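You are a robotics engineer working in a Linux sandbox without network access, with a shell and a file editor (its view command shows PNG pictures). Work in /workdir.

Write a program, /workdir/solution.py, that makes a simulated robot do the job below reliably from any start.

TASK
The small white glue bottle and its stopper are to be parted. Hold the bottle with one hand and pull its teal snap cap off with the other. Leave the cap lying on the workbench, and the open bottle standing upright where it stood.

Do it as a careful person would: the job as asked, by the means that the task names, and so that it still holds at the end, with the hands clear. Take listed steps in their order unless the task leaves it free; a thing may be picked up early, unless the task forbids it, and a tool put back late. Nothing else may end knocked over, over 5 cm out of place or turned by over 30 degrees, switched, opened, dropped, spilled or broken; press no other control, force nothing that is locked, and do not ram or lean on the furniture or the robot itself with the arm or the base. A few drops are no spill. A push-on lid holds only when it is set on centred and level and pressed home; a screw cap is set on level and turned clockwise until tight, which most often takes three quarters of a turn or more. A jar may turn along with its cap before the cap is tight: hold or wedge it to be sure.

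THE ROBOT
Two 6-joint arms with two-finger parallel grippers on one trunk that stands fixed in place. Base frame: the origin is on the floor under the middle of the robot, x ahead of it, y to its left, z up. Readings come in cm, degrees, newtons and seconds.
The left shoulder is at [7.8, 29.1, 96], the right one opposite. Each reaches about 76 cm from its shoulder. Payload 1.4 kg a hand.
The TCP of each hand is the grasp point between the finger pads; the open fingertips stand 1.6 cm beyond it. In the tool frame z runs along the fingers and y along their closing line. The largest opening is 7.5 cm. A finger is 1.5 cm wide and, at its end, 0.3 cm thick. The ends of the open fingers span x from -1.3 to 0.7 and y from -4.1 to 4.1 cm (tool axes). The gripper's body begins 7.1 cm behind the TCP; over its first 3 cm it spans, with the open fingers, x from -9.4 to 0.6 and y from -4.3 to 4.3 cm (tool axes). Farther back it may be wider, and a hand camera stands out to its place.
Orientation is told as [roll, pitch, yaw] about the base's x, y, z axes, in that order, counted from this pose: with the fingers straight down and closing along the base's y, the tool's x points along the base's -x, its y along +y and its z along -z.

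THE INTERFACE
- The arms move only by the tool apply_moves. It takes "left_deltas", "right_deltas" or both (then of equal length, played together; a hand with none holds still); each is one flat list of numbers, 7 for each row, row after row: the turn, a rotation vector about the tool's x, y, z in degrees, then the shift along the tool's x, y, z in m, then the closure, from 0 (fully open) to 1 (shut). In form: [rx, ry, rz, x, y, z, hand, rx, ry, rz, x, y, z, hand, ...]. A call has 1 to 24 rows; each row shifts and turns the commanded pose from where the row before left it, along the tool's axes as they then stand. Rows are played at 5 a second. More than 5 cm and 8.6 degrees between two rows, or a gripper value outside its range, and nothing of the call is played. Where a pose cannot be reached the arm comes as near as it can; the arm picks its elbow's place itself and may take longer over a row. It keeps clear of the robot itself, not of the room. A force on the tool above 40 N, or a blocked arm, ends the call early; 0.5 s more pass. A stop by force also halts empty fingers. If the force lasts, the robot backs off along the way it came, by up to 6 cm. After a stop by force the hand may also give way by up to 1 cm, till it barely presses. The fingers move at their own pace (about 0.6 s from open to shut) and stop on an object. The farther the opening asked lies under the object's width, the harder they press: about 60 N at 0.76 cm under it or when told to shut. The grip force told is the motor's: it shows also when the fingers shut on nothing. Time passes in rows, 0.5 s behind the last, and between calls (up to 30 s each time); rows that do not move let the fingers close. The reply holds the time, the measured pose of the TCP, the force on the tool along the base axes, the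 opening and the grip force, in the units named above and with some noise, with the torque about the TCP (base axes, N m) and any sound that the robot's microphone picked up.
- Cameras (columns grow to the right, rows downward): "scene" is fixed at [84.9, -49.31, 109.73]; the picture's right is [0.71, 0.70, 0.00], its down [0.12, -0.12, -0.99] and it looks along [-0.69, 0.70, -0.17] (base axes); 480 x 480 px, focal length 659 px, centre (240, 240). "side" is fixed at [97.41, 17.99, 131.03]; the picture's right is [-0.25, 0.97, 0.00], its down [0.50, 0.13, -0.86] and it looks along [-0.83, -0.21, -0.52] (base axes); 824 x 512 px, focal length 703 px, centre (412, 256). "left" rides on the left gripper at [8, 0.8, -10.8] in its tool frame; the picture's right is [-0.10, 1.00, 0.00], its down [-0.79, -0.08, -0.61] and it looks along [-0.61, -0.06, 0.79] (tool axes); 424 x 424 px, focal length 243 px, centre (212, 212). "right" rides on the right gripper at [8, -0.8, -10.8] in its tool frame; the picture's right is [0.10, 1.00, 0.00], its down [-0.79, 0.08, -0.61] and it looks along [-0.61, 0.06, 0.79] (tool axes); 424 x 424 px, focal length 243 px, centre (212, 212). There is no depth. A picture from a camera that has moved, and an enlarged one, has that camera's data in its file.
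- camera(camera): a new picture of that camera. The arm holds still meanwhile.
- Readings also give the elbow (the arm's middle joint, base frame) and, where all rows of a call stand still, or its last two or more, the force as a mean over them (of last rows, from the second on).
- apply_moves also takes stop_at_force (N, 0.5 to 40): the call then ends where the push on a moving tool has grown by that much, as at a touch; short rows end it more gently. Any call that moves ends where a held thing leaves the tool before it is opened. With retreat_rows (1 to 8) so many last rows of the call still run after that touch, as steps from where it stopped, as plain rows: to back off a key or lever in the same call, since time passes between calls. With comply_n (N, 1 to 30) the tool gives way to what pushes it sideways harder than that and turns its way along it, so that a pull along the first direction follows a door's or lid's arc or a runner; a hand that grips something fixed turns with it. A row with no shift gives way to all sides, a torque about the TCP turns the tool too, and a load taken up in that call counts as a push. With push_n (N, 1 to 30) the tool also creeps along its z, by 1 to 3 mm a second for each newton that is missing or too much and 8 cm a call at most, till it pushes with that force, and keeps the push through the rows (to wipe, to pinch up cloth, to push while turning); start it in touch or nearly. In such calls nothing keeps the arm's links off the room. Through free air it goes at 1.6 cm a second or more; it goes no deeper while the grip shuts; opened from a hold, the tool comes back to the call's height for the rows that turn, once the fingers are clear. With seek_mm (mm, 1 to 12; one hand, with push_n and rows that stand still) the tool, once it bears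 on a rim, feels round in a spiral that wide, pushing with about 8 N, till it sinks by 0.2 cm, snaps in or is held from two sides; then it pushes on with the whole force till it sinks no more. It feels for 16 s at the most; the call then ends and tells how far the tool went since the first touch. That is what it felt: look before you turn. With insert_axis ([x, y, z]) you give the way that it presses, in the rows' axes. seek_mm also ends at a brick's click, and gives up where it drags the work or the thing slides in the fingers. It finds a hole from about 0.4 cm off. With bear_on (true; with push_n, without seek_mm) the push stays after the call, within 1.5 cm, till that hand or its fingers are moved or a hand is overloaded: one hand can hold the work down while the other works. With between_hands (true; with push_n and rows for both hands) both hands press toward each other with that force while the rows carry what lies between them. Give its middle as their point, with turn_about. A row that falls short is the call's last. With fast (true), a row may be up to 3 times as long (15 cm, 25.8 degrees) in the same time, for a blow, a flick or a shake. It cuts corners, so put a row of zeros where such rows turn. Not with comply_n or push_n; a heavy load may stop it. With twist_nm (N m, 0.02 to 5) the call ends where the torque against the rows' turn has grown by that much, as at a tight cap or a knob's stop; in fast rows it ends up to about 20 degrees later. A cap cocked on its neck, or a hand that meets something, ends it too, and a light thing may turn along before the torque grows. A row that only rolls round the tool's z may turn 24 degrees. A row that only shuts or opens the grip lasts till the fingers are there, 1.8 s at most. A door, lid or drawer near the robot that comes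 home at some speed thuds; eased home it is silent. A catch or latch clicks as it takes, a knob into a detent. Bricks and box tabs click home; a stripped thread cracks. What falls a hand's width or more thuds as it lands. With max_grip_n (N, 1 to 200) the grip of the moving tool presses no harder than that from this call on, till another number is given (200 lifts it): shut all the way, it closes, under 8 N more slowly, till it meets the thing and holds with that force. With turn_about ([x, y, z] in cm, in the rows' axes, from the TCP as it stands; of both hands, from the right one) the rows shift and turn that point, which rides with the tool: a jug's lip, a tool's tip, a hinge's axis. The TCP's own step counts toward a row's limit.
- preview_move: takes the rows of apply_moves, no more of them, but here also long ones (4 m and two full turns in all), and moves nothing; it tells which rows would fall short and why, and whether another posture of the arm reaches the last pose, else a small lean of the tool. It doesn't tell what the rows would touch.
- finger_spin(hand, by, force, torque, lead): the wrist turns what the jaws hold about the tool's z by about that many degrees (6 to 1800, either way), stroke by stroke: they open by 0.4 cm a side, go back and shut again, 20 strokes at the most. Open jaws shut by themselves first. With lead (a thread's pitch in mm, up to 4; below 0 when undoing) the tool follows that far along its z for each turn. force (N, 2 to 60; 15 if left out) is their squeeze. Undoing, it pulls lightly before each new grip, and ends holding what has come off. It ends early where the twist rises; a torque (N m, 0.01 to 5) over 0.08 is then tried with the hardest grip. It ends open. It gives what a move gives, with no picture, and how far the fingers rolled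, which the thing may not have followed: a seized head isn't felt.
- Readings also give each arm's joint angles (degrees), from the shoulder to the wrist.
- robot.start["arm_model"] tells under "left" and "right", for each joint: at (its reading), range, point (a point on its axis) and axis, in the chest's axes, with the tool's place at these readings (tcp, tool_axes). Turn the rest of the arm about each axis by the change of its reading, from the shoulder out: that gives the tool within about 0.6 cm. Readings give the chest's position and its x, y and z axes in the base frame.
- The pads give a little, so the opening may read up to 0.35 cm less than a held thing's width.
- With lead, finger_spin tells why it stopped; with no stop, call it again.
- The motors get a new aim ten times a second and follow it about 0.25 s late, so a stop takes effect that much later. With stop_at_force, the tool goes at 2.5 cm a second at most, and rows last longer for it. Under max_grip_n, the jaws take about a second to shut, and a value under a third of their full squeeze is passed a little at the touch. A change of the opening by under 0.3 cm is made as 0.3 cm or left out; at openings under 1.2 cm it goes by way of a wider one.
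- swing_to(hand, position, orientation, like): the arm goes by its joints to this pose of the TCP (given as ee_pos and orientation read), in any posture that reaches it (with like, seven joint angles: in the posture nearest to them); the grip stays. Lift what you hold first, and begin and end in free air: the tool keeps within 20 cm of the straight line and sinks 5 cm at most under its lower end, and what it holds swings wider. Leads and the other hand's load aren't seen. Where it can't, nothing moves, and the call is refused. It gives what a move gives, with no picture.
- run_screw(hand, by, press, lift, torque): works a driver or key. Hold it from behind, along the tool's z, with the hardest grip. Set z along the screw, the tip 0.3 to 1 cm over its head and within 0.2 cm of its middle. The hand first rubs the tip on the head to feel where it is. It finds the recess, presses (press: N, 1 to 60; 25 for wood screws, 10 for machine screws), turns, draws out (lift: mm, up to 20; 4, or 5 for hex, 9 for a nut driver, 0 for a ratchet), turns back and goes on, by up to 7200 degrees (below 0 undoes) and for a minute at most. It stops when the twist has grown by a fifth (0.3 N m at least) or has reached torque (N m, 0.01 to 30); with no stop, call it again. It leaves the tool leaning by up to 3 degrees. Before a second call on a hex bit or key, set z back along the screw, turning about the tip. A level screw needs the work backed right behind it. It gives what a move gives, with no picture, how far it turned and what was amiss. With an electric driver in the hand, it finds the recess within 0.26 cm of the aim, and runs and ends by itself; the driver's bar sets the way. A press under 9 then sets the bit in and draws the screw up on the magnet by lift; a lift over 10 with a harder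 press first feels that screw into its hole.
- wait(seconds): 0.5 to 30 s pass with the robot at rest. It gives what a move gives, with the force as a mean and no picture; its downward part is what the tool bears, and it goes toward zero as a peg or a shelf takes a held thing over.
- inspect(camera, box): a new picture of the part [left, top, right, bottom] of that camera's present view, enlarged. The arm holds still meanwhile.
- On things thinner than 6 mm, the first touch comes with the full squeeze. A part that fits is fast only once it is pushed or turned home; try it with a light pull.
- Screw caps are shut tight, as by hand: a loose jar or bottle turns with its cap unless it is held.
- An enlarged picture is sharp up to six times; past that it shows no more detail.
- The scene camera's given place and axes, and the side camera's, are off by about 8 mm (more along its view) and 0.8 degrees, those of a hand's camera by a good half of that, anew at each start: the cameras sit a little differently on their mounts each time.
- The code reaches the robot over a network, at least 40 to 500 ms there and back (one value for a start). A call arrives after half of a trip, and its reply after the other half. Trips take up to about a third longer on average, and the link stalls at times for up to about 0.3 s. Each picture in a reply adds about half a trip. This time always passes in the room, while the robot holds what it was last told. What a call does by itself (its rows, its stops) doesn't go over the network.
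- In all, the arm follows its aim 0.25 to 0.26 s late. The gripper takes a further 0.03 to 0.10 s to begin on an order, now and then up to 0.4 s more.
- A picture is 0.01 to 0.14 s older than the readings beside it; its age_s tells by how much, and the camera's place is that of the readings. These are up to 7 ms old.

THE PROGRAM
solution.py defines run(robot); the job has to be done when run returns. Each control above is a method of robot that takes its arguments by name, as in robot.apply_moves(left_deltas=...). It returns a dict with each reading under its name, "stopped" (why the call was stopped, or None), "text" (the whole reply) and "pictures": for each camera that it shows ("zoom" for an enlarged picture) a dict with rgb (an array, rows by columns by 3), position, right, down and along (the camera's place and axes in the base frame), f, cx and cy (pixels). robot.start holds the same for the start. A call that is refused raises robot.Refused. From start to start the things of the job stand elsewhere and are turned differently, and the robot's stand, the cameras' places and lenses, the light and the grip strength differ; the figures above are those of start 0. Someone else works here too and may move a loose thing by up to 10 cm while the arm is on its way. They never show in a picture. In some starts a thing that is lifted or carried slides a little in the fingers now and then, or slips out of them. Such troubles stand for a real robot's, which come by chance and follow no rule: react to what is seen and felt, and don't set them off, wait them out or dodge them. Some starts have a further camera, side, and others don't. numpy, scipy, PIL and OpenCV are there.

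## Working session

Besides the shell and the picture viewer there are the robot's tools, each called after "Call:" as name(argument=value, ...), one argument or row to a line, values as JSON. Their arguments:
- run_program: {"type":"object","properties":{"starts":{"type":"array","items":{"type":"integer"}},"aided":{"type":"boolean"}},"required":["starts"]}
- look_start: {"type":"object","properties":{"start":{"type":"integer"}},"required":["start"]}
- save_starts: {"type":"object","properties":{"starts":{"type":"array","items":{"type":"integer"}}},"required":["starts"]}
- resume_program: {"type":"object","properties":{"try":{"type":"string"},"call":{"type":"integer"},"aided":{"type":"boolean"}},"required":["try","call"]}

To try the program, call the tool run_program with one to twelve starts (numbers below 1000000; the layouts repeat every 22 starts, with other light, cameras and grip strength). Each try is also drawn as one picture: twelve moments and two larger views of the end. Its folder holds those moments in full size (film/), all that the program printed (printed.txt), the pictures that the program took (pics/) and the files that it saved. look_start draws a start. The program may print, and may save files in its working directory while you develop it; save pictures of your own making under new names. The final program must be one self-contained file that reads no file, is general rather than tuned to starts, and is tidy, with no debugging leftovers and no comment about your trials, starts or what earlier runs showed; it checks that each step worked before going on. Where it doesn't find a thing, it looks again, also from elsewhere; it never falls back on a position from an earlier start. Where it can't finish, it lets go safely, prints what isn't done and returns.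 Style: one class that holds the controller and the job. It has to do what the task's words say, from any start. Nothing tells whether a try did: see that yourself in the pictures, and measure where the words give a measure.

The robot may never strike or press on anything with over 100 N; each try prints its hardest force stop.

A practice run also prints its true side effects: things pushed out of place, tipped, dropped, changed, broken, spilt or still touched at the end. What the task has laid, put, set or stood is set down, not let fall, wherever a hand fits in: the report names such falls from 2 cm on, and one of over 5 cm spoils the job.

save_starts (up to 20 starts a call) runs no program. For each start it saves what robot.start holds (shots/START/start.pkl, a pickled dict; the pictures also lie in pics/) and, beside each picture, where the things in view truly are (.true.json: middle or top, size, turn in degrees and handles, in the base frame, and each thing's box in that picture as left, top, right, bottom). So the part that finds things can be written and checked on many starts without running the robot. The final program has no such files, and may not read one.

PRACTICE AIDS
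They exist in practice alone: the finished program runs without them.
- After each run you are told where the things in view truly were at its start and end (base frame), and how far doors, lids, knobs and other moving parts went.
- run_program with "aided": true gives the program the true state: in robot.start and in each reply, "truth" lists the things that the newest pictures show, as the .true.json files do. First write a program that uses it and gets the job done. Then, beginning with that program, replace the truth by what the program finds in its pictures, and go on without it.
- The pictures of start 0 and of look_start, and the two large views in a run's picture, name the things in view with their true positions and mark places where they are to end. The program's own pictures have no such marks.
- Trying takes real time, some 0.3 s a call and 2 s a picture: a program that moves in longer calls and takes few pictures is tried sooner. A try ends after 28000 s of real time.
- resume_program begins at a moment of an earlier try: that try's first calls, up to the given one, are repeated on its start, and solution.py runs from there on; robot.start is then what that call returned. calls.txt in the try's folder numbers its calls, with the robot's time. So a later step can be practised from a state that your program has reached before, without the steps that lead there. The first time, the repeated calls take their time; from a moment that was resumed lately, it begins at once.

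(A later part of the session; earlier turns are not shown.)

Call:
run_program(
  starts=[7,17,5,6,8,9,10,11,12,13,14,15],
)

```text
start 7: the program ran to its end; ended at 185 s after 144 calls; force stops 0; side effects: none; picture: runs/014_start7/film.png
truly, at the start (base frame, cm): instant glue bottle middle [72.0, -9.6, 82.3], turned -90.0 degrees
truly, at the end (base frame, cm): instant glue bottle middle [72.0, -9.3, 82.3], turned -84.0 degrees; glue cap middle [68.0, -29.3, 78.6], turned -85.0 degrees
F 15

start 17: the program ran to its end; ended at 173 s after 140 calls; force stops 0; side effects: none; picture: runs/014_start17/film.png
truly, at the start (base frame, cm): instant glue bottle middle [72.0, 3.0, 82.3], turned -90.0 degrees
truly, at the end (base frame, cm): instant glue bottle middle [71.8, 2.3, 82.3], turned -89.0 degrees; glue cap middle [69.4, 25.7, 78.6], turned -97.0 degrees
F 17

start 5: the program ran to its end; ended at 185 s after 139 calls; force stops 0; side effects: none; picture: runs/014_start5/film.png
truly, at the start (base frame, cm): instant glue bottle middle [67.0, -11.3, 82.3], turned -90.0 degrees; glue cap middle [67.0, -11.3, 86.0], turned -90.0 degrees
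truly, at the end (base frame, cm): instant glue bottle middle [67.4, -11.4, 82.3], turned -91.0 degrees; glue cap middle [63.2, -31.0, 78.6], turned -88.0 degrees
F 17

start 6: the program ran to its end; ended at 131 s after 85 calls; force stops 0; side effects: none; picture: runs/014_start6/film.png
truly, at the start (base frame, cm): instant glue bottle middle [60.3, 0.0, 82.3], turned -90.0 degrees; glue cap middle [60.3, 0.0, 86.0], turned -90.0 degrees
truly, at the end (base frame, cm): instant glue bottle middle [60.2, 0.2, 82.3], turned -89.0 degrees; glue cap middle [62.8, -22.4, 78.6], turned -79.0 degrees
F 13

start 8: the program ran to its end; ended at 119 s after 82 calls; force stops 0; side effects: none; picture: runs/014_start8/film.png
truly, at the start (base frame, cm): instant glue bottle middle [55.8, 5.0, 82.3], turned -90.0 degrees; glue cap middle [55.8, 5.0, 86.0], turned -90.0 degrees
truly, at the end (base frame, cm): instant glue bottle middle [55.6, 5.0, 82.3], turned -91.0 degrees; glue cap middle [56.7, 27.4, 78.6], turned -96.0 degrees
F 15

start 9: the program ran to its end; ended at 172 s after 141 calls; force stops 0; side effects: none; picture: runs/014_start9/film.png
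truly, at the start (base frame, cm): instant glue bottle middle [67.0, 0.2, 82.3], turned -90.0 degrees; glue cap middle [67.0, 0.2, 86.0], turned -90.0 degrees
truly, at the end (base frame, cm): instant glue bottle middle [67.0, 0.2, 82.3], turned -90.0 degrees; glue cap middle [62.4, 22.0, 78.6], turned 86.0 degrees
F 17

start 10: the program ran to its end; ended at 174 s after 141 calls; force stops 0; side effects: none; picture: runs/014_start10/film.png
truly, at the start (base frame, cm): instant glue bottle middle [67.0, -5.3, 82.3], turned -90.0 degrees
truly, at the end (base frame, cm): instant glue bottle middle [67.4, -5.3, 82.3], turned -93.0 degrees; glue cap middle [62.3, -27.7, 78.6], turned -86.0 degrees
F 13

start 11: the program ran to its end; ended at 197 s after 144 calls; force stops 0; side effects: none; picture: runs/014_start11/film.png
truly, at the start (base frame, cm): instant glue bottle middle [62.0, -12.5, 82.3], turned -90.0 degrees; glue cap middle [62.0, -12.5, 86.0], turned -90.0 degrees
truly, at the end (base frame, cm): instant glue bottle middle [62.5, -12.4, 82.3], turned -89.0 degrees; glue cap middle [56.9, -29.2, 78.6], turned -88.0 degrees
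F 15

start 12: the program ran to its end; ended at 292 s after 206 calls; force stops 0; side effects: none; picture: runs/014_start12/film.png
truly, at the start (base frame, cm): instant glue bottle middle [62.0, -9.4, 82.3], turned -90.0 degrees; glue cap middle [62.0, -9.4, 86.0], turned -90.0 degrees
truly, at the end (base frame, cm): instant glue bottle middle [62.8, -9.3, 82.3], turned -95.0 degrees; glue cap middle [55.2, -22.8, 78.6], turned -79.0 degrees
Setback: the bottle is not where it was last seen
F 17

start 13: the program ran to its end; ended at 100 s after 74 calls; force stops 0; side effects: none; picture: runs/014_start13/film.png
truly, at the start (base frame, cm): instant glue bottle middle [67.3, -5.0, 82.3], turned -90.0 degrees; glue cap middle [67.3, -5.0, 86.0], turned -90.0 degrees
truly, at the end (base frame, cm): instant glue bottle middle [67.2, -5.0, 82.3], turned -89.0 degrees; glue cap middle [68.3, -26.9, 78.6], turned -85.0 degrees
F 19

start 14: the program ran to its end; ended at 188 s after 147 calls; force stops 0; side effects: none; picture: runs/014_start14/film.png
truly, at the start (base frame, cm): instant glue bottle middle [67.0, -17.9, 82.3], turned -90.0 degrees; glue cap middle [67.0, -17.9, 86.0], turned -90.0 degrees
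truly, at the end (base frame, cm): instant glue bottle middle [67.1, -17.4, 82.3], turned -86.0 degrees; glue cap middle [62.6, -31.3, 78.6], turned -83.0 degrees
F 13

start 15: the program ran to its end; ended at 176 s after 142 calls; force stops 0; side effects: none; picture: runs/014_start15/film.png
truly, at the start (base frame, cm): instant glue bottle middle [67.0, -17.1, 82.3], turned -90.0 degrees; glue cap middle [67.0, -17.1, 86.0], turned -90.0 degrees
truly, at the end (base frame, cm): instant glue bottle middle [67.1, -16.7, 82.3], turned -87.0 degrees; glue cap middle [63.3, -31.0, 78.6], turned -84.0 degrees
F 15
```

```bash
cd /workdir; grep -v "^mv\|placed" runs/014_start12/log.txt | cut -c1-150 | sed 's/array//g;s/np.float64//g' | head -90
```

```text
== locate
FIT 1 scene ('0.53', ([63.51, -8.21, 78.01]), 'd', ([ 1.51, -8.21,  0.01]), ([0.1, 0. ]), 'teal 0.21 0.05 -0.01')
FIT 2 scene ('0.91', ([63.29, -7.81, 77.8 ]), 'd', ([-0.24,  0.37, -0.22]), ([-0.3, -0.3]), 'teal 0.49 0.40 -0.01')
== get_ready
CAL left True [ 0.08 -0.15 -0.39]
CAL right True [-0.31 -0.    0.41]
== measure
FIT 5 right ('0.91', ([61.78, -8.3 , 81.05]), 'd', ([-1.56, -0.56,  3.25]), ([-0.6, -0.7]), 'teal 0.43 0.35 -0.00')
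EDGE ((9.699999999999768), (-0.0))
== way_to_edge
  -> [-6.2  0.   0. ]
== grasp right bottle 21.17382914836485 4.3 12
FIT 7 right ('0.93', ([62.38, -7.92, 81.14]), 'd', ([0.58, 0.3 , 0.09]), ([-0.9, -1.6]), 'teal 0.45 0.37 -0.00')
FIT 8 right ('0.83', ([62.22, -8.23, 80.53]), 'd', ([-0.22, -0.33, -0.62]), ([-1.4, -1.9]), 'teal 0.44 0.37 -0.00')
FIT 9 right ('0.95', ([62.18, -8.55, 80.31]), 'd', ([-0.08, -0.29, -0.21]), ([-1.9, -1.6]), 'teal 0.38 0.35 -0.15')
FIT 10 right ('0.94', ([62.3 , -8.74, 80.08]), 'd', ([ 0.07, -0.2 , -0.24]), ([-2.5, -1.7]), 'teal 0.41 0.37 -0.02')
== carry
== stand_bottle
== release right
== measure
FIT 11 right ('0.87', ([56.43, -8.62, 81.39]), 'd', ([0.2 , 0.04, 1.31]), ([-1.6, -1.8]), 'teal 0.43 0.37 -0.01')
EDGE ((3.5999999999996817), (-0.0))
== way_to_edge
  -> [0. 0. 0.]
== free_spot right
  -> [ 56.84 -25.61  80.87]
== grasp left bottle -40.0 2.2 20
FIT 14 left ('0.74', ([ 58.07, -11.93,  75.29]), 'd', ([ 0.9 , -4.03, -2.51]), ([1.5, 1.8]), 'teal 0.32 0.31 -0.10')
FIT 15 left ('0.66', ([ 59.14, -12.95,  75.52]), 'd', ([ 1.97, -5.12, -2.29]), ([1.4, 1.1]), 'teal 0.24 0.02 -0.09')
FIT 16 left ('0.73', ([ 58.08, -11.9 ,  75.29]), 'd', ([-0.96,  1.2 , -0.23]), ([1.2, 1.7]), 'teal 0.34 0.34 -0.11')
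FIT 17 left ('0.74', ([ 58.99, -11.29,  77.21]), 'd', ([0.85, 0.66, 1.91]), ([0.6, 2.2]), 'teal 0.29 0.25 -0.08')
FIT 18 left ('0.72', ([ 58.93, -10.67,  77.55]), 'd', ([-0.08,  0.57,  0.34]), ([0.2, 1.6]), 'teal 0.29 0.29 -0.05')
FIT 19 left ('0.86', ([ 58.58, -10.29,  77.7 ]), 'd', ([-0.2 ,  0.33,  0.15]), ([1.9, 1.1]), 'teal 0.29 0.28 -0.06')
FIT 20 left ('0.88', ([ 58.53, -10.27,  77.54]), 'd', ([-0.07,  0.02, -0.16]), ([1.7, 1.2]), 'teal 0.30 0.28 -0.05')
== grasp right cap 65.0 8.2 20
FIT 21 right ('0.80', ([56.4 , -9.72, 80.41]), 'd', ([-0.28, -1.01, -0.99]), ([-4.4, -0.7]), 'teal 0.47 -0.07 -0.06')
FIT 22 right ('0.93', ([55.99, -9.55, 80.33]), 'd', ([-0.49,  0.19, -0.08]), ([-5.3, -0.5]), 'teal 0.46 -0.06 -0.05')
FIT 23 right ('0.89', ([56.42, -8.62, 80.46]), 'd', ([0.38, 0.88, 0.12]), ([-6., -1.]), 'teal 0.41 -0.06 -0.06')
FIT 24 right ('0.89', ([57.97, -5.67, 80.64]), 'd', ([1.61, 2.97, 0.19]), ([-5.3, -0.8]), 'teal 0.38 -0.06 -0.07')
== let_go
== release right
== release left
== locate
FIT 25 scene ('0.83', ([58.26, -8.45, 78.13]), 'd', ([-3.75, -8.48,  0.13]), ([-0.1, -0.3]), 'teal 0.26 0.05 -0.01')
FIT 26 scene ('0.89', ([57.95, -8.06, 77.87]), 'd', ([-0.35,  0.36, -0.26]), ([-0.5, -0.4]), 'teal 0.49 0.36 -0.01')
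== get_ready
== measure
FIT 27 right ('0.87', ([56.28, -8.19, 81.06]), 'd', ([-1.66, -0.22,  3.19]), ([ 0.2, -1.1]), 'teal 0.43 0.36 -0.00')
EDGE ((3.899999999999686), (-0.0))
== way_to_edge
  -> [0. 0. 0.]
== free_spot right
  -> [ 56.38 -22.19  80.8 ]
== grasp left bottle -40.0 2.2 20
FIT 30 left ('0.72', ([ 58.4 , -11.13,  75.34]), 'd', ([ 0.61, -2.94, -2.54]), ([1.9, 1.5]), 'teal 0.32 0.32 -0.11')
FIT 31 left ('0.63', ([ 57.38, -10.24,  75.65]), 'd', ([-0.43, -2.03, -2.23]), ([1.7, 1.7]), 'teal 0.24 0.13 -0.09')
FIT 32 left ('0.78', ([ 58.55, -11.25,  75.31]), 'd', ([ 1.29, -0.86, -0.34]), ([1.4, 1.8]), 'teal 0.34 0.33 -0.12')
FIT 33 left ('0.74', ([ 59.66, -11.34,  77.46]), 'd', ([0.91, 0.04, 2.14]), ([-0.8,  3.2]), 'teal 0.28 0.25 -0.09')
FIT 34 left ('0.78', ([ 59.19, -10.15,  77.46]), 'd', ([-0.38,  1.03,  0.01]), ([0.1, 1.3]), 'teal 0.31 0.29 -0.05')
FIT 35 left ('0.85', ([ 58.88, -10.01,  77.67]), 'd', ([-0.17,  0.14,  0.21]), ([1.6, 1.2]), 'teal 0.30 0.26 -0.06')
== grasp right cap 65.0 8.2 20
FIT 36 right ('0.68', ([56.54, -9.1 , 80.46]), 'd', ([ 0.06, -0.9 , -0.61]), ([-2.2, -0.9]), 'teal 0.47 -0.07 -0.06')
FIT 37 right ('0.81', ([56.14, -9.19, 80.28]), 'd', ([-0.56, -0.1 , -0.19]), ([-4. , -0.9]), 'teal 0.45 -0.06 -0.06')
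FIT 38 right ('0.93', ([56.54, -8.66, 80.34]), 'd', ([0.22, 0.51, 0.05]), ([-6. , -1.2]), 'teal 0.40 -0.06 -0.06')
FIT 39 right ('0.90', ([57.16, -7.56, 80.34]), 'd', ([ 0.59,  0.98, -0.01]), ([-6.4, -2.5]), 'teal 0.42 -0.06 -0.06')
FIT 40 right ('0.90', ([56.99, -7.81, 80.18]), 'd', ([-0.12, -0.19, -0.15]), ([-5.8, -1.8]), 'teal 0.44 -0.06 -0.06')
== pull
== lay_cap
== touch_down right
== release right
== release left
== put_back
== grasp right bottle 21.17382914836485 4.3 12
FIT 41 right ('0.94', ([56.98, -7.39, 81.56]), 'd', ([-0.03,  0.27,  1.37]), ([-6. , -3.6]), 'teal -0.04 0.37 -0.00')
FIT 42 right ('0.96', ([56.91, -7.77, 80.94]), 'd', ([-0.11, -0.41, -0.62]), ([-6.5, -3.8]), 'teal -0.03 0.37 -0.00')
FIT 43 right ('0.96', ([56.93, -8.02, 80.62]), 'd', ([ 0.04, -0.23, -0.32]), ([-6.3, -3.6]), 'teal -0.02 0.37 -0.02')
FIT 44 right ('0.96', ([56.96, -8.12, 80.41]), 'd', ([ 0.03, -0.11, -0.21]), ([-6.3, -3.7]), 'teal -0.03 0.35 -0.03')
== carry
== stand_bottle
== release right
== check_bottle
== measure
FIT 45 right ('0.96', ([62.9 , -8.32, 81.81]), 'd', ([-0.15,  0.2 ,  1.4 ]), ([-6.5, -3.3]), 'teal -0.02 0.36 -0.01')
EDGE ((9.699999999999768), (0.0))
== check_cap
== find_cap right
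  -> lying
```

View /workdir/runs/014_start12/film.png

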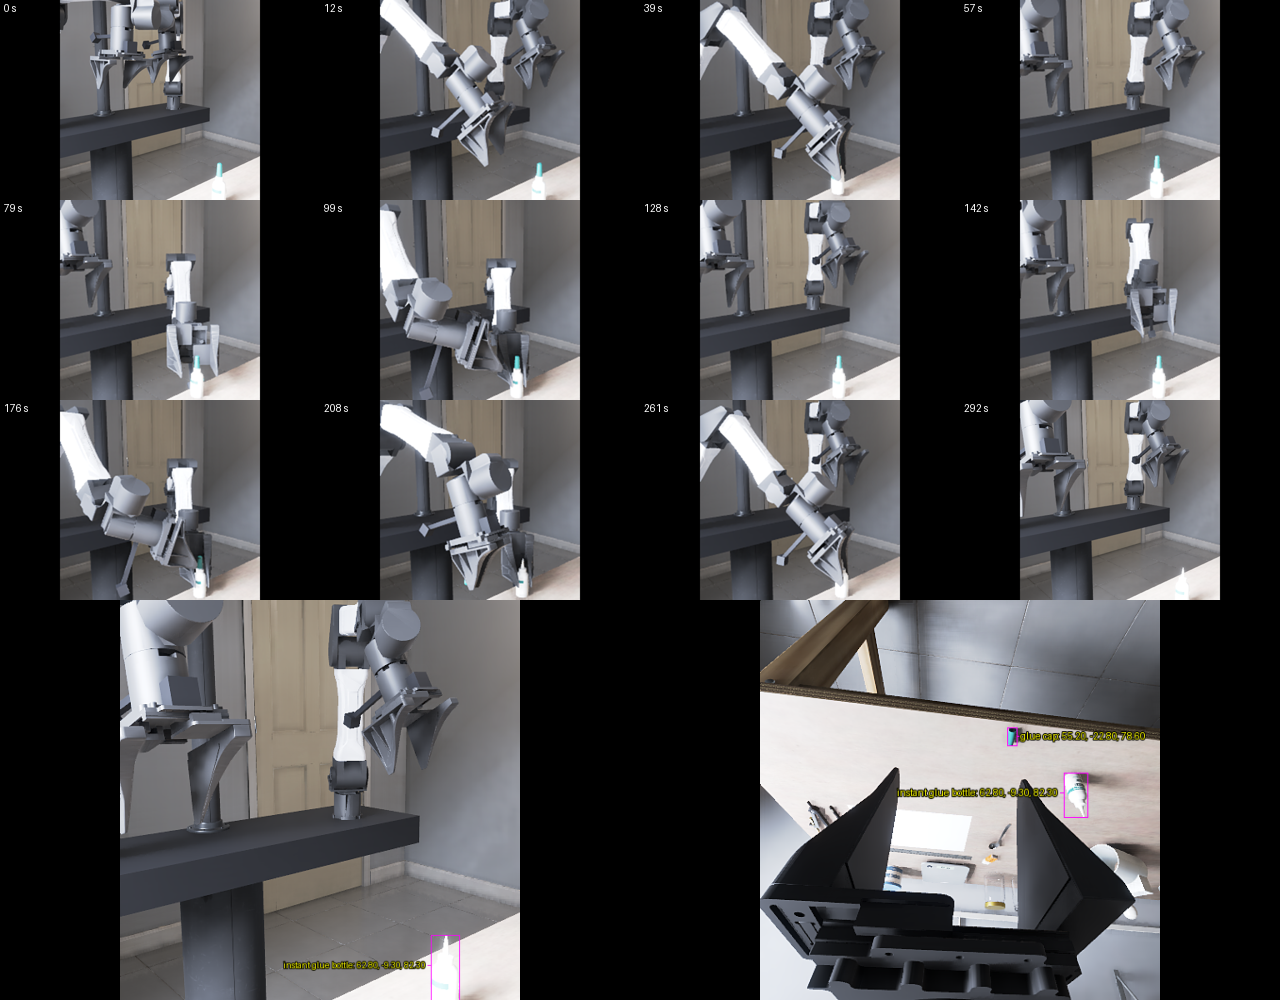

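```bash
cd /workdir && cat -n core.py
```

```text
     1	"""Hold the glue bottle with one hand and pull its cap off with the other."""
     2	import cv2
     3	import numpy as np
     4	from scipy.spatial.transform import Rotation
     5	
     6	UP = np.array([0.0, 0.0, 1.0])
     7	SIDE = {"left": 1, "right": -1}
     8	OTHER = {"left": "right", "right": "left"}
     9	FINGERS_DOWN = np.diag([-1.0, 1.0, -1.0])
    10	FULL_GAP = 7.5
    11	FINGERTIP = np.array([0.4, 3.9, 1.4])
    12	CAMERA_BOX = np.array([(x, y, z) for x in (7.4, 10.2) for y in (-1.9, 1.9) for z in (-13.4, -10.6)])
    13	JOINT_STIFFNESS = np.array([80, 80, np.inf, 80, 10, 10, 10])
    14	JOINT_GIVE = 24.5
    15	
    16	BODY = np.array([(0, 1.3), (0.15, 1.4), (4.6, 1.4), (4.95, 1.32), (5.2, 1.18),
    17	                 (5.45, 0.94), (5.6, 0.8), (6.45, 0.8), (6.6, 0.45)])
    18	CAP = np.array([(6.601, 0.59), (9.22, 0.455), (9.4, 0.28)])
    19	BAND = (3.37, 4.0)
    20	CAP_HEIGHTS = (7.1, 7.6, 8.1, 8.6)
    21	WIDTH = {"bottle": 2.65, "cap": 1.22}
    22	OPENING = {"bottle": FULL_GAP, "cap": 3.4}
    23	
    24	AHEAD = np.array([62.0, 0.0, -18.0])
    25	WORK_DEPTH = 3.5
    26	LAY_DEPTH = 4.0
    27	HOLD_PITCHES = range(90, 78, -2)
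    28	PULL_PITCHES = (72, 69, 75)
    29	CARRY_PITCHES = range(48, 78, 2)
    30	EFFORTS = [(force, 0) for force in range(3, 20, 2)] + [(20, 8), (20, -8), (22, 10), (22, -10)]
    31	HOLD_HEIGHT, PULL_HEIGHT, CARRY_HEIGHT = 2.2, 8.2, 4.3
    32	
    33	
    34	def unit(v):
    35	    return v / np.linalg.norm(v, axis=-1, keepdims=True)
    36	
    37	
    38	def turn(rotvec):
    39	    return Rotation.from_rotvec(rotvec).as_matrix()
    40	
    41	
    42	def rotvec(matrix):
    43	    return Rotation.from_matrix(matrix).as_rotvec()
    44	
    45	
    46	def levelling(up):
    47	    """The smallest rotation that takes the base's z to `up`."""
    48	    return Rotation.align_vectors([up], [UP])[0].as_matrix()
    49	
    50	
    51	def direction(heading):
    52	    return np.array([np.cos(np.radians(heading)), np.sin(np.radians(heading)), 0.0])
    53	
    54	
    55	def attitude(heading, pitch):
    56	    """Tool axes with a level closing line; pitch 0 points down, 90 along the heading."""
    57	    return turn(np.radians(heading) * UP) @ turn([0, -np.radians(pitch), 0]) @ FINGERS_DOWN
    58	
    59	
    60	def view_axes(pic):
    61	    return np.array([pic["right"], pic["down"], pic["along"]])
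    62	
    63	
    64	def project(pic, points):
    65	    q = (points - pic["position"]) @ view_axes(pic).T
    66	    return q[..., :2] / np.maximum(q[..., 2:], 1e-3) * pic["f"] + [pic["cx"] - 0.5, pic["cy"] - 0.5]
    67	
    68	
    69	def ray(pic, uv):
    70	    uv = (np.asarray(uv, float) - [pic["cx"] - 0.5, pic["cy"] - 0.5]) / pic["f"]
    71	    return unit(np.concatenate([uv, np.ones_like(uv[..., :1])], -1) @ view_axes(pic))
    72	
    73	
    74	def in_view(pic, uv, margin=3):
    75	    height, width = pic["rgb"].shape[:2]
    76	    return ((uv > margin) & (uv < np.array([width, height]) - 1 - margin)).all(-1)
    77	
    78	
    79	def sample(image, uv):
    80	    """Interpolated image values on a (rows, columns, 2) grid of pixel positions."""
    81	    return cv2.remap(image, uv.astype(np.float32), None, cv2.INTER_LINEAR,
    82	                     borderMode=cv2.BORDER_REPLICATE)
    83	
    84	
    85	class Uncapper:
    86	    def __init__(self, robot):
    87	        self.robot = robot
    88	        self.state = robot.start
    89	        self.aim = {hand: self.tool(hand) for hand in SIDE}
    90	        self.closure = {hand: 0.0 for hand in SIDE}
    91	        self.mount = {hand: np.zeros(3) for hand in SIDE}
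    92	        self.views = dict(robot.start["pictures"])
    93	        self.foot = {}
    94	        self.up = {name: UP for name in self.views}
    95	        self.capped = True
    96	        self.calibrated = set()
    97	        self.puller, self.holder = SIDE
    98	        self.rough = np.array(self.state["chest position"]) + AHEAD
    99	        self.depth, self.square = 0.0, 0.0
   100	        self.held = {}
   101	        self.aloft = False
   102	        self.home = None
   103	        self.cap_spot = None
   104	        self.laid = None
   105	
   106	    # ---- arms ----
   107	
   108	    def tool(self, hand):
   109	        angles = Rotation.from_euler("xyz", self.state[hand + "_orientation"], degrees=True)
   110	        return np.array(self.state[hand + "_ee_pos"], float), angles.as_matrix() @ FINGERS_DOWN
   111	
   112	    def gap(self, hand):
   113	        return self.state[hand + "_finger_gap"]
   114	
   115	    def shoulder(self, hand):
   116	        return np.array(self.state["chest position"]) + [6.0, 30.0 * SIDE[hand], 0.0]
   117	
   118	    def bearing(self, hand, point):
   119	        x, y, _ = point - self.shoulder(hand)
   120	        return np.degrees(np.arctan2(y, x))
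   121	
   122	    def reaches(self, hand, position, axes, spare=0.8):
   123	        upper, fore, crank = 26.4, 25.2, np.radians(13.8)
   124	        wrist = position + axes @ [-4.4, 0, -16.6] - self.shoulder(hand)
   125	        out = unit(wrist * [1, 1, 0])
   126	        link = unit(np.array([axes[:, 2] @ out, axes[2, 2]]))
   127	        span = np.array([wrist @ out - 2.0, wrist[2]]) - 7.4 * link
   128	        length = np.linalg.norm(span)
   129	        if length > 51.3 - spare:
   130	            return False
   131	        bend = np.arccos((length ** 2 + fore ** 2 - upper ** 2) / (2 * length * fore))
   132	        pitch = np.arctan2(span[1], span[0]) - bend - crank - np.arctan2(link[1], link[0])
   133	        return abs(np.degrees(pitch)) < 86
   134	
   135	    def chain(self, hand, angles):
   136	        """The tool's pose and the joints' points and axes at those joint angles."""
   137	        model = self.robot.start["arm_model"][hand]
   138	        origin, axes = np.array(self.state["chest position"]), np.array(self.state["chest axes"]).T
   139	        pivots, spins = [], []
   140	        for point, axis, angle in zip(model["point"], model["axis"], angles - model["at"]):
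   141	            pivots.append(origin + axes @ point)
   142	            spins.append(axes @ axis)
   143	            step = turn(np.radians(angle) * np.array(axis))
   144	            origin, axes = pivots[-1] - axes @ step @ point, axes @ step
   145	        return origin + axes @ model["tcp"], axes @ np.array(model["tool_axes"]).T, np.array(pivots), np.array(spins)
   146	
   147	    def spring(self, hand):
   148	        """A function that gives the command under which the arm, held where it is, pulls up with some newtons."""
   149	        angles = np.array(self.state[hand + "_joint angles"])
   150	        aim, aim_axes = self.aim[hand]
   151	        position, axes, pivots, spins = self.chain(hand, angles)
   152	        give = np.degrees(np.cross(spins, position - pivots) @ UP / 100 / JOINT_STIFFNESS)
   153	        most = JOINT_GIVE / np.abs(give).max()
   154	        limits = np.array(self.robot.start["arm_model"][hand]["range"]).T
   155	
   156	        def command(force):
   157	            bent, bent_axes = self.chain(hand, np.clip(angles + give * np.clip(force, -most, most), *limits))[:2]
   158	            return aim + bent - position, bent_axes @ axes.T @ aim_axes
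   159	        return command
   160	
   161	    def move(self, goals, step=2.5, degrees=6.0, **options):
   162	        """Take the commanded poses to the goals along straight lines."""
   163	        count = 1
   164	        for hand, (position, axes) in goals.items():
   165	            start, start_axes = self.aim[hand]
   166	            count = max(count, np.linalg.norm(position - start) / step,
   167	                        np.degrees(np.linalg.norm(rotvec(start_axes.T @ axes))) / degrees)
   168	        count = int(np.ceil(count))
   169	        rows = {}
   170	        for hand, (position, axes) in goals.items():
   171	            start, start_axes = self.aim[hand]
   172	            spin, shift = rotvec(start_axes.T @ axes) / count, (position - start) / count / 100
   173	            rows[hand] = [[*np.degrees(spin), *shift @ start_axes @ turn(spin * i), self.closure[hand]]
   174	                          for i in range(count)] + [[0] * 6 + [self.closure[hand]]]
   175	        for first in range(0, count + 1, 24):
   176	            deltas = {hand + "_deltas": np.ravel(rows[hand][first:first + 24]).tolist() for hand in rows}
   177	            self.state = self.robot.apply_moves(**deltas, **options)
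   178	            if self.state["stopped"]:
   179	                self.aim.update({hand: self.tool(hand) for hand in goals})
   180	                raise RuntimeError(self.state["stopped"])
   181	        self.aim.update(goals)
   182	
   183	    def shift(self, hand, offset, **options):
   184	        position, axes = self.aim[hand]
   185	        self.move({hand: (position + offset, axes)}, **options)
   186	
   187	    def place(self, hand, position, axes, tolerance=0.2, tries=4, **options):
   188	        """Bring the measured pose to the goal, making up for the joints' give."""
   189	        if np.linalg.norm(self.tool(hand)[0] - self.aim[hand][0]) > 3:
   190	            self.aim[hand] = self.tool(hand)
   191	        for _ in range(tries):
   192	            now, now_axes = self.tool(hand)
   193	            if np.linalg.norm(position - now) < tolerance and np.linalg.norm(rotvec(axes @ now_axes.T)) < 0.025:
   194	                break
   195	            aim, aim_axes = self.aim[hand]
   196	            self.move({hand: (aim + position - now, axes @ now_axes.T @ aim_axes)}, **options)
   197	
   198	    def fingers(self, hand, gap, force=30):
   199	        self.closure[hand] = 1 - gap / FULL_GAP
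   200	        self.move({hand: self.aim[hand]}, max_grip_n=force)
   201	
   202	    def touch_down(self, hand):
   203	        """Lower the hand in small steps until it stops following them."""
   204	        heights = [self.tool(hand)[0][2]]
   205	        for _ in range(18):
   206	            self.shift(hand, -0.7 * UP)
   207	            heights.append(self.tool(hand)[0][2])
   208	            if len(heights) > 5 and heights[-4] - heights[-1] < 0.45:
   209	                self.shift(hand, 1.4 * UP)
   210	                return
   211	        raise RuntimeError("the bench was not felt")
   212	
   213	    # ---- pictures ----
   214	
   215	    def picture(self, camera, box=None):
   216	        if box is None:
   217	            pic = self.robot.camera(camera=camera)["pictures"][camera]
   218	        else:
   219	            pic = self.robot.inspect(camera=camera, box=[int(v) for v in box])["pictures"]["zoom"]
   220	        return self.developed(camera, pic)
   221	
   222	    def developed(self, camera, pic):
   223	        pic = dict(pic)
   224	        if camera in SIDE:
   225	            pic["position"] = pic["position"] + self.tool(camera)[1] @ self.mount[camera]
   226	        image = cv2.GaussianBlur(pic["rgb"].astype(np.float32), (0, 0), 0.8)
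   227	        r, g, b = image.transpose(2, 0, 1)
   228	        pic["teal"] = (g - r - np.maximum(0, b - g) - 0.5 * np.maximum(0, r - b)) / (g + 12)
   229	        pic["soft"] = np.sqrt(image + 8)
   230	        pic["grey"] = image.mean(2)
   231	        return pic
   232	
   233	    def close_up(self, camera, point, radius):
   234	        """An enlarged picture of the ball of that radius about the point."""
   235	        view = self.views[camera]
   236	        if camera in SIDE:
   237	            then = np.array(self.robot.start[camera + "_ee_pos"])
   238	            angles = Rotation.from_euler("xyz", self.robot.start[camera + "_orientation"], degrees=True)
   239	            position, axes = self.tool(camera)
   240	            point = then + angles.as_matrix() @ FINGERS_DOWN @ axes.T @ (point - position)
   241	        size = np.array(view["rgb"].shape[1::-1])
   242	        depth = max((point - view["position"]) @ view["along"], 5.0)
   243	        half = np.clip(radius * view["f"] / depth, 40, size.min() / 2)
   244	        centre = np.clip(project(view, point), half, size - half)
   245	        return self.picture(camera, [*centre - half, *centre + half])
   246	
   247	    def outline(self, pic, foot, axis):
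   248	        """The bottle's visible edges: points, outward normals, and which have teal inside."""
   249	        profile = np.vstack([BODY, CAP]) if self.capped else BODY
   250	
   251	        def radius(z):
   252	            return np.interp(z, profile[:, 0], profile[:, 1], left=0, right=0)
   253	
   254	        def ring(z, r, sign, teal, count, span, middle=0.0):
   255	            return [(z, r, middle + a, 0, sign, teal) for a in np.linspace(-span, span, count)]
   256	
   257	        eye = pic["position"] - foot
   258	        eye_height = eye @ axis
   259	        distance = np.linalg.norm(eye - eye_height * axis)
   260	        front = (eye - eye_height * axis) / distance
   261	        rows = ring(BAND[0], 1.4, -1, 1, 13, 1.1) + ring(BAND[1], 1.4, 1, 1, 13, 1.1)
   262	        rows += ring(0.03, 1.33, -1, 0, 11, 0.9)
   263	        heights = np.r_[0.3:3.2:0.2, 3.5:3.9:0.12, 4.15:5.5:0.15, 5.75:6.4:0.15]
   264	        if self.capped:
   265	            heights = np.r_[heights, 6.8:9.15:0.13]
   266	            top = max(CAP[1:], key=lambda zr: zr[0] + zr[1] * abs(eye_height - 9.3) / distance)
   267	            rows += ring(*CAP[0], -1, 1, 9, 0.9) + ring(*top, 1, 1, 9, 0.7, np.pi * (eye_height > 9.3))
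   268	        for z in heights:
   269	            slope = (radius(z + 0.01) - radius(z - 0.01)) / 0.02
   270	            cosine = (radius(z) + slope * (eye_height - z)) / distance
   271	            if abs(cosine) < 0.95:
   272	                teal = z > CAP[0, 0] or BAND[0] < z < BAND[1]
   273	                rows += [(z, radius(z), side * np.arccos(cosine), 1, -slope, teal) for side in (1, -1)]
   274	        z, r, angle, is_flank, rise, teal = np.array(rows, float).T[..., None]
   275	        radial = np.cos(angle) * front + np.sin(angle) * np.cross(axis, front)
   276	        points = foot + z * axis + r * radial
   277	        sight = unit(points - pic["position"])
   278	        across = np.cross(sight, np.cross(axis, radial))
   279	        across *= np.sign(across @ axis)[:, None] * rise
   280	        normals = np.where(is_flank > 0, radial + rise * axis, across)
   281	        path = points[:, None] - sight[:, None] * np.arange(0.15, 3, 0.15)[:, None] - foot
   282	        path_z = path @ axis
   283	        hidden = np.linalg.norm(path - path_z[..., None] * axis, axis=-1) < radius(path_z) - 0.04
   284	        keep = ~hidden.any(1) & in_view(pic, project(pic, points))
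   285	        if eye_height < 0:
   286	            crossing = eye + (points - pic["position"]) * eye_height / (eye_height - z)
   287	            keep &= crossing @ direction(self.square) < -self.depth - 0.2
   288	        if self.holder in self.held:
   289	            keep &= np.abs(z[:, 0] - 3.2) > 1.9
< truncated lines 291-507 >
...t is None else self.depth + (foot - self.foot[hand]) @ direction(self.square)
   507	        for pitch in pitches:
   508	            axes = attitude(heading, pitch)
   509	            camera = offset + CAMERA_BOX @ axes.T
   510	            clear = (camera[:, 2] > 0.6) | (camera @ direction(self.square) < -depth - 0.6)
   511	            if clear.all() and self.reaches(hand, position, level @ axes):
   512	                return position, level @ axes
   513	        return None
   514	
   515	    def take_stance(self, hand, *stance, **options):
   516	        pose = self.stance(hand, *stance)
   517	        if pose is None:
   518	            raise RuntimeError("out of reach")
   519	        self.place(hand, *pose, **options)
   520	
   521	    def look_from(self, hand, *stance, drift=2.5, **options):
   522	        """Take up a stance before the bottle and see that it is still there."""
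   523	        self.take_stance(hand, *stance, **options)
   524	        off = self.sight(hand)
   525	        if off is None or off > drift:
   526	            raise RuntimeError("the bottle is not where it was last seen")
   527	        return off
   528	
   529	    def grasp(self, hand, thing, heading, pitches, height, force):
   530	        """Close in on the bottle, looking at every stage, and grip it at that height."""
   531	        self.look_from(hand, heading, (min(pitches[0], 70), 60), 10, 11, drift=5.5, tries=1)
   532	        self.fingers(hand, OPENING[thing])
   533	        for lowest, back in ((6.0, 6), (5.0, 3), (4.6, 0.5), (4.6, 0.5), (4.6, 0.5)):
   534	            if self.look_from(hand, heading, pitches, max(height, lowest), back) < 0.35 and back < 1:
   535	                break
   536	        self.take_stance(hand, heading, pitches, height, 0.5)
   537	        self.fingers(hand, 0, force)
   538	        if abs(self.gap(hand) - WIDTH[thing]) > 0.35:
   539	            raise RuntimeError("the fingers did not close on the " + thing)
   540	        self.held[hand] = thing
   541	
   542	    def release(self, hand):
   543	        """Open the fingers and take them up and back."""
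   544	        position, axes = self.tool(hand)
   545	        self.fingers(hand, FULL_GAP if self.gap(hand) > 3.6 else OPENING[self.held.get(hand, "cap")])
   546	        self.held.pop(hand, None)
   547	        if position[2] < self.rough[2] + 16:
   548	            heading = np.degrees(np.arctan2(-axes[0, 1], axes[1, 1]))
   549	            pitch = np.clip(np.degrees(np.arccos(-axes[2, 2])), 40, 70)
   550	            self.place(hand, position - 3 * direction(heading) + 3 * UP, axes, tries=1, step=1.5)
   551	            self.place(hand, position - 6 * direction(heading) + 12 * UP, attitude(heading, pitch), tries=1)
   552	
   553	    def rest(self, hand, aside=22):
   554	        self.closure[hand] = 0.0
   555	        self.place(hand, self.rough + [-20, aside * SIDE[hand], 22], attitude(0, 22), tries=1)
   556	
   557	    def locate(self):
   558	        """Find the bottle from afar: with the fixed cameras, else with the hands' from several places."""
   559	        ahead = np.array(self.state["chest position"]) + AHEAD
   560	        looks = [(camera, None) for camera in ("scene", "side") if camera in self.views]
   561	        looks += [(hand, heading) for heading in (-25, 10, -50) for hand in SIDE]
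   562	        for camera, heading in looks:
   563	            if heading is not None:
   564	                self.place(camera, self.shoulder(camera) + [34, -8 * SIDE[camera], 6],
   565	                           attitude(heading * SIDE[camera], 32), tries=1)
   566	            self.up[camera] = UP
   567	            fit = self.find_bottle(camera, self.picture(camera), ahead, 45)
   568	            if fit is not None:
   569	                self.foot[camera] = fit[1]
   570	                if self.sight(camera) is not None:
   571	                    self.rough = self.foot[camera]
   572	                    self.foot.update({hand: self.rough for hand in SIDE})
   573	                    self.up.update({hand: UP for hand in SIDE})
   574	                    return
   575	        raise RuntimeError("the bottle was not found")
   576	
   577	    def get_ready(self):
   578	        """Share out the hands and calibrate their cameras."""
   579	        if self.capped and self.home is None:
   580	            self.puller = "left" if self.rough[1] > self.state["chest position"][1] else "right"
   581	            self.holder = OTHER[self.puller]
   582	        for hand in SIDE:
   583	            for aside in (22, 27, 17):
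   584	                self.rest(hand, aside)
   585	                if hand in self.calibrated or self.calibrate(hand):
   586	                    self.calibrated.add(hand)
   587	                    break
   588	
   589	    def measure(self):
   590	        """See that the bottle stands, and how far it is from the bench's edge."""
   591	        for height, back in ((9.5, 11), (13, 13)):
   592	            self.look_from(self.puller, self.bearing(self.puller, self.rough), (54, 62), height, back, drift=5.5, tries=1)
   593	            edge = self.find_edge(self.puller)
   594	            if edge is not None:
   595	                self.depth, self.square = edge
   596	                return
   597	        raise RuntimeError("the bench's edge was not found")
   598	
   599	    def heading(self, hand):
   600	        return self.square - SIDE[hand] * (40 if hand == self.holder else 65)
   601	
   602	    def way_to_edge(self):
   603	        """The least shift that brings the bottle to where the level hand's camera hangs free and both hands reach."""
   604	        inward, aside = direction(self.square), direction(self.square + 90 * SIDE[self.holder])
   605	        for along in range(0, 31, 2):
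   606	            for depth in ([self.depth] if self.depth < 5 else []) + [WORK_DEPTH]:
   607	                way = (depth - self.depth) * inward + along * aside
   608	                if all(self.stance(hand, self.heading(hand), pitches, height, 0, self.foot[hand] + way + inward)
   609	                       for hand, pitches, height in ((self.holder, HOLD_PITCHES, HOLD_HEIGHT),
   610	                                                     (self.puller, PULL_PITCHES, PULL_HEIGHT))):
   611	                    return way
   612	        raise RuntimeError("there is no place that both hands reach")
   613	
   614	    def carry(self, goal, goal_axes):
   615	        """Carry the gripped bottle just over the bench until the tool is at the goal, and stand it there."""
   616	        hand = self.puller
   617	        position, axes = self.tool(hand)
   618	        self.aloft = True
   619	        self.shift(hand, 1.0 * UP)
   620	        self.place(hand, position + 1.2 * UP, axes, tolerance=0.4, tries=3, step=0.7)
   621	        self.place(hand, goal + 1.2 * UP, goal_axes, tolerance=0.4, tries=3, step=0.8)
   622	        self.place(hand, goal + 0.2 * UP, goal_axes, tolerance=0.3, tries=3, step=0.5)
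   623	        self.stand_bottle()
   624	        way = (self.tool(hand)[0] - position) * [1, 1, 0]
   625	        self.rough = self.rough + way
   626	        self.foot = {camera: foot + way for camera, foot in self.foot.items()}
   627	        self.depth += way @ direction(self.square)
   628	        self.release(hand)
   629	
   630	    def stand_bottle(self):
   631	        """Press the carried bottle down lightly until the bench bears it."""
   632	        hand, command = self.puller, self.spring(self.puller)
   633	        for force in (1, 2, 3, 4, 5, 6):
   634	            height = self.tool(hand)[0][2]
   635	            self.move({hand: command(-force)}, step=0.4)
   636	            if force > 1 and height - self.tool(hand)[0][2] < 0.25:
   637	                self.move({hand: command(1.5 - force)})
   638	                self.aloft = False
   639	                return
   640	        raise RuntimeError("the bench was not felt")
   641	
   642	    def fetch(self):
   643	        """Bring the bottle to where both hands can work on it."""
   644	        for _ in range(3):
   645	            way = self.way_to_edge()
   646	            if not way.any():
   647	                return
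   648	            heading = self.bearing(self.puller, self.rough)
   649	            self.grasp(self.puller, "bottle", heading, CARRY_PITCHES, CARRY_HEIGHT, 12)
   650	            position, axes = self.tool(self.puller)
   651	            if self.home is None:
   652	                self.home = position, axes, heading, np.degrees(np.arccos(-axes[:, 2] @ self.up[self.puller]))
   653	            self.carry(position + way, axes)
   654	            self.measure()
   655	        raise RuntimeError("the bottle could not be brought within reach of both hands")
   656	
   657	    def apart(self):
   658	        return self.tool(self.puller)[0][2] - self.tool(self.holder)[0][2]
   659	
   660	    def pull(self):
   661	        """Press the bottle onto the bench and draw the cap up harder and harder until it comes off."""
   662	        holder, puller = self.holder, self.puller
   663	        press, draw = self.spring(holder), self.spring(puller)
   664	        (seat, axes), seated = self.aim[puller], self.apart()
   665	        for force, rock in EFFORTS:
   666	            before = self.apart()
   667	            position, bent = draw(force)
   668	            rocked = turn(np.radians(rock) * direction(self.heading(puller))) @ bent
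   669	            try:
   670	                self.move({holder: press(-force - 2), puller: (position, rocked)}, step=1, degrees=2,
   671	                          max_grip_n=max(20, 12 + 1.5 * force))
   672	            finally:
   673	                self.capped = self.apart() < before + 2.5 and "pop" not in str(self.state.get("heard"))
   674	            if not self.capped:
   675	                self.move({holder: press(-1), puller: (seat + 7 * UP + 2 * direction(self.square), axes)})
   676	                self.capped = self.apart() < seated + 4
   677	                break
   678	        if self.capped:
   679	            self.move({holder: press(0), puller: draw(0)})
   680	            raise RuntimeError("the cap did not come off")
   681	
   682	    def lay_cap(self):
   683	        """Stand the cap's rim on the bench, leaning so far that it settles on its side, and let go."""
   684	        hand, heading = self.puller, self.bearing(self.puller, self.cap_spot)
   685	        self.take_stance(hand, heading, range(22, 50, 2), 6, 0, self.cap_spot, tolerance=0.5, tries=2)
   686	        self.touch_down(hand)
   687	        self.shift(hand, 1.0 * direction(heading), step=0.5)
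   688	        self.laid = self.tool(hand), heading
   689	        self.fingers(hand, 2.2)
   690	        self.held.pop(hand)
   691	        self.shift(hand, 4 * UP, step=0.7)
   692	        self.release(hand)
   693	
   694	    def tip_cap(self):
   695	        """Lay down a cap that stayed standing, with a nudge of the fingertips."""
   696	        hand, ((position, axes), heading) = self.puller, self.laid
   697	        axes = turn(np.radians(-12) * axes[:, 1]) @ axes
   698	        self.closure[hand] = 0.92
   699	        for ahead, height in ((-4, 6), (-4, 2.0), (1.5, 2.0), (1.0, 7)):
   700	            self.place(hand, position + ahead * direction(heading) + height * UP, axes, tries=3, step=1.2)
   701	
   702	    def uncap(self):
   703	        self.fetch()
   704	        self.rest(self.puller)
   705	        self.cap_spot = self.free_spot(self.puller)
   706	        self.grasp(self.holder, "bottle", self.heading(self.holder), HOLD_PITCHES, HOLD_HEIGHT, 20)
   707	        self.grasp(self.puller, "cap", self.heading(self.puller), PULL_PITCHES, PULL_HEIGHT, 20)
   708	        self.pull()
   709	        self.lay_cap()
   710	        self.release(self.holder)
   711	        self.rest(self.holder)
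   712	
   713	    def put_back(self):
   714	        position, axes, heading, pitch = self.home
   715	        self.grasp(self.puller, "bottle", heading, (pitch, pitch + 3, pitch - 3), CARRY_HEIGHT, 12)
   716	        self.carry(position, axes)
   717	        self.home = None
   718	
   719	    def check_bottle(self):
   720	        hand = self.puller
   721	        self.measure()
   722	        pic = self.close_up(hand, self.foot[hand] + 4.7 * UP, 8.0)
   723	        self.capped = self.tealness(pic, self.foot[hand], self.up[hand], CAP_HEIGHTS, 0.5) > 0.15
   724	        if self.capped:
   725	            raise RuntimeError("the cap is still on")
   726	
   727	    def check_cap(self):
   728	        """Look for the cap, where it was laid and then more widely; True if it lies on the bench."""
   729	        hand = self.puller
   730	        for heading, height, back in ((-35, 10, 12), (-35, 10, 12), (0, 16, 20), (30, 14, 16), (-60, 14, 10)):
   731	            self.take_stance(hand, self.square + heading * SIDE[hand], (54, 62), height, back, self.cap_spot, tries=1)
   732	            cap = self.find_cap(hand)
   733	            if cap == "lying":
   734	                return True
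   735	            if cap == "standing" and self.laid is not None:
   736	                self.tip_cap()
   737	                self.closure[hand] = 0.0
   738	        return False
   739	
   740	    def let_go(self):
   741	        """Set down what is in the air, open both hands and take them away."""
   742	        for hand in (self.puller, self.holder):
   743	            try:
   744	                if self.gap(hand) > 0.8 and hand == self.puller and hand in self.held:
   745	                    if self.held[hand] == "cap" and not self.capped:
   746	                        self.lay_cap()
   747	                    elif self.aloft:
   748	                        self.stand_bottle()
   749	                self.aloft = False
   750	                self.release(hand)
   751	                self.rest(hand)
   752	            except (RuntimeError, self.robot.Refused) as trouble:
   753	                print(f"The {hand} hand could not let go as planned: {trouble}")
   754	
   755	    def work(self):
   756	        self.locate()
   757	        self.get_ready()
   758	        self.measure()
   759	        if self.capped:
   760	            self.uncap()
   761	        if self.home is not None:
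   762	            self.put_back()
   763	        self.check_bottle()
   764	        if not self.check_cap():
   765	            print("Not done: the cap is off, but was not seen lying on the bench.")
   766	        self.rest(self.puller)
   767	
   768	    def run(self):
   769	        for _ in range(5):
   770	            try:
   771	                return self.work()
   772	            except (RuntimeError, self.robot.Refused) as trouble:
   773	                print("Setback:", trouble)
   774	                self.let_go()
   775	        print("Not done:", "the cap is still on." if self.capped else "the open bottle was not seen standing in its place.")
```

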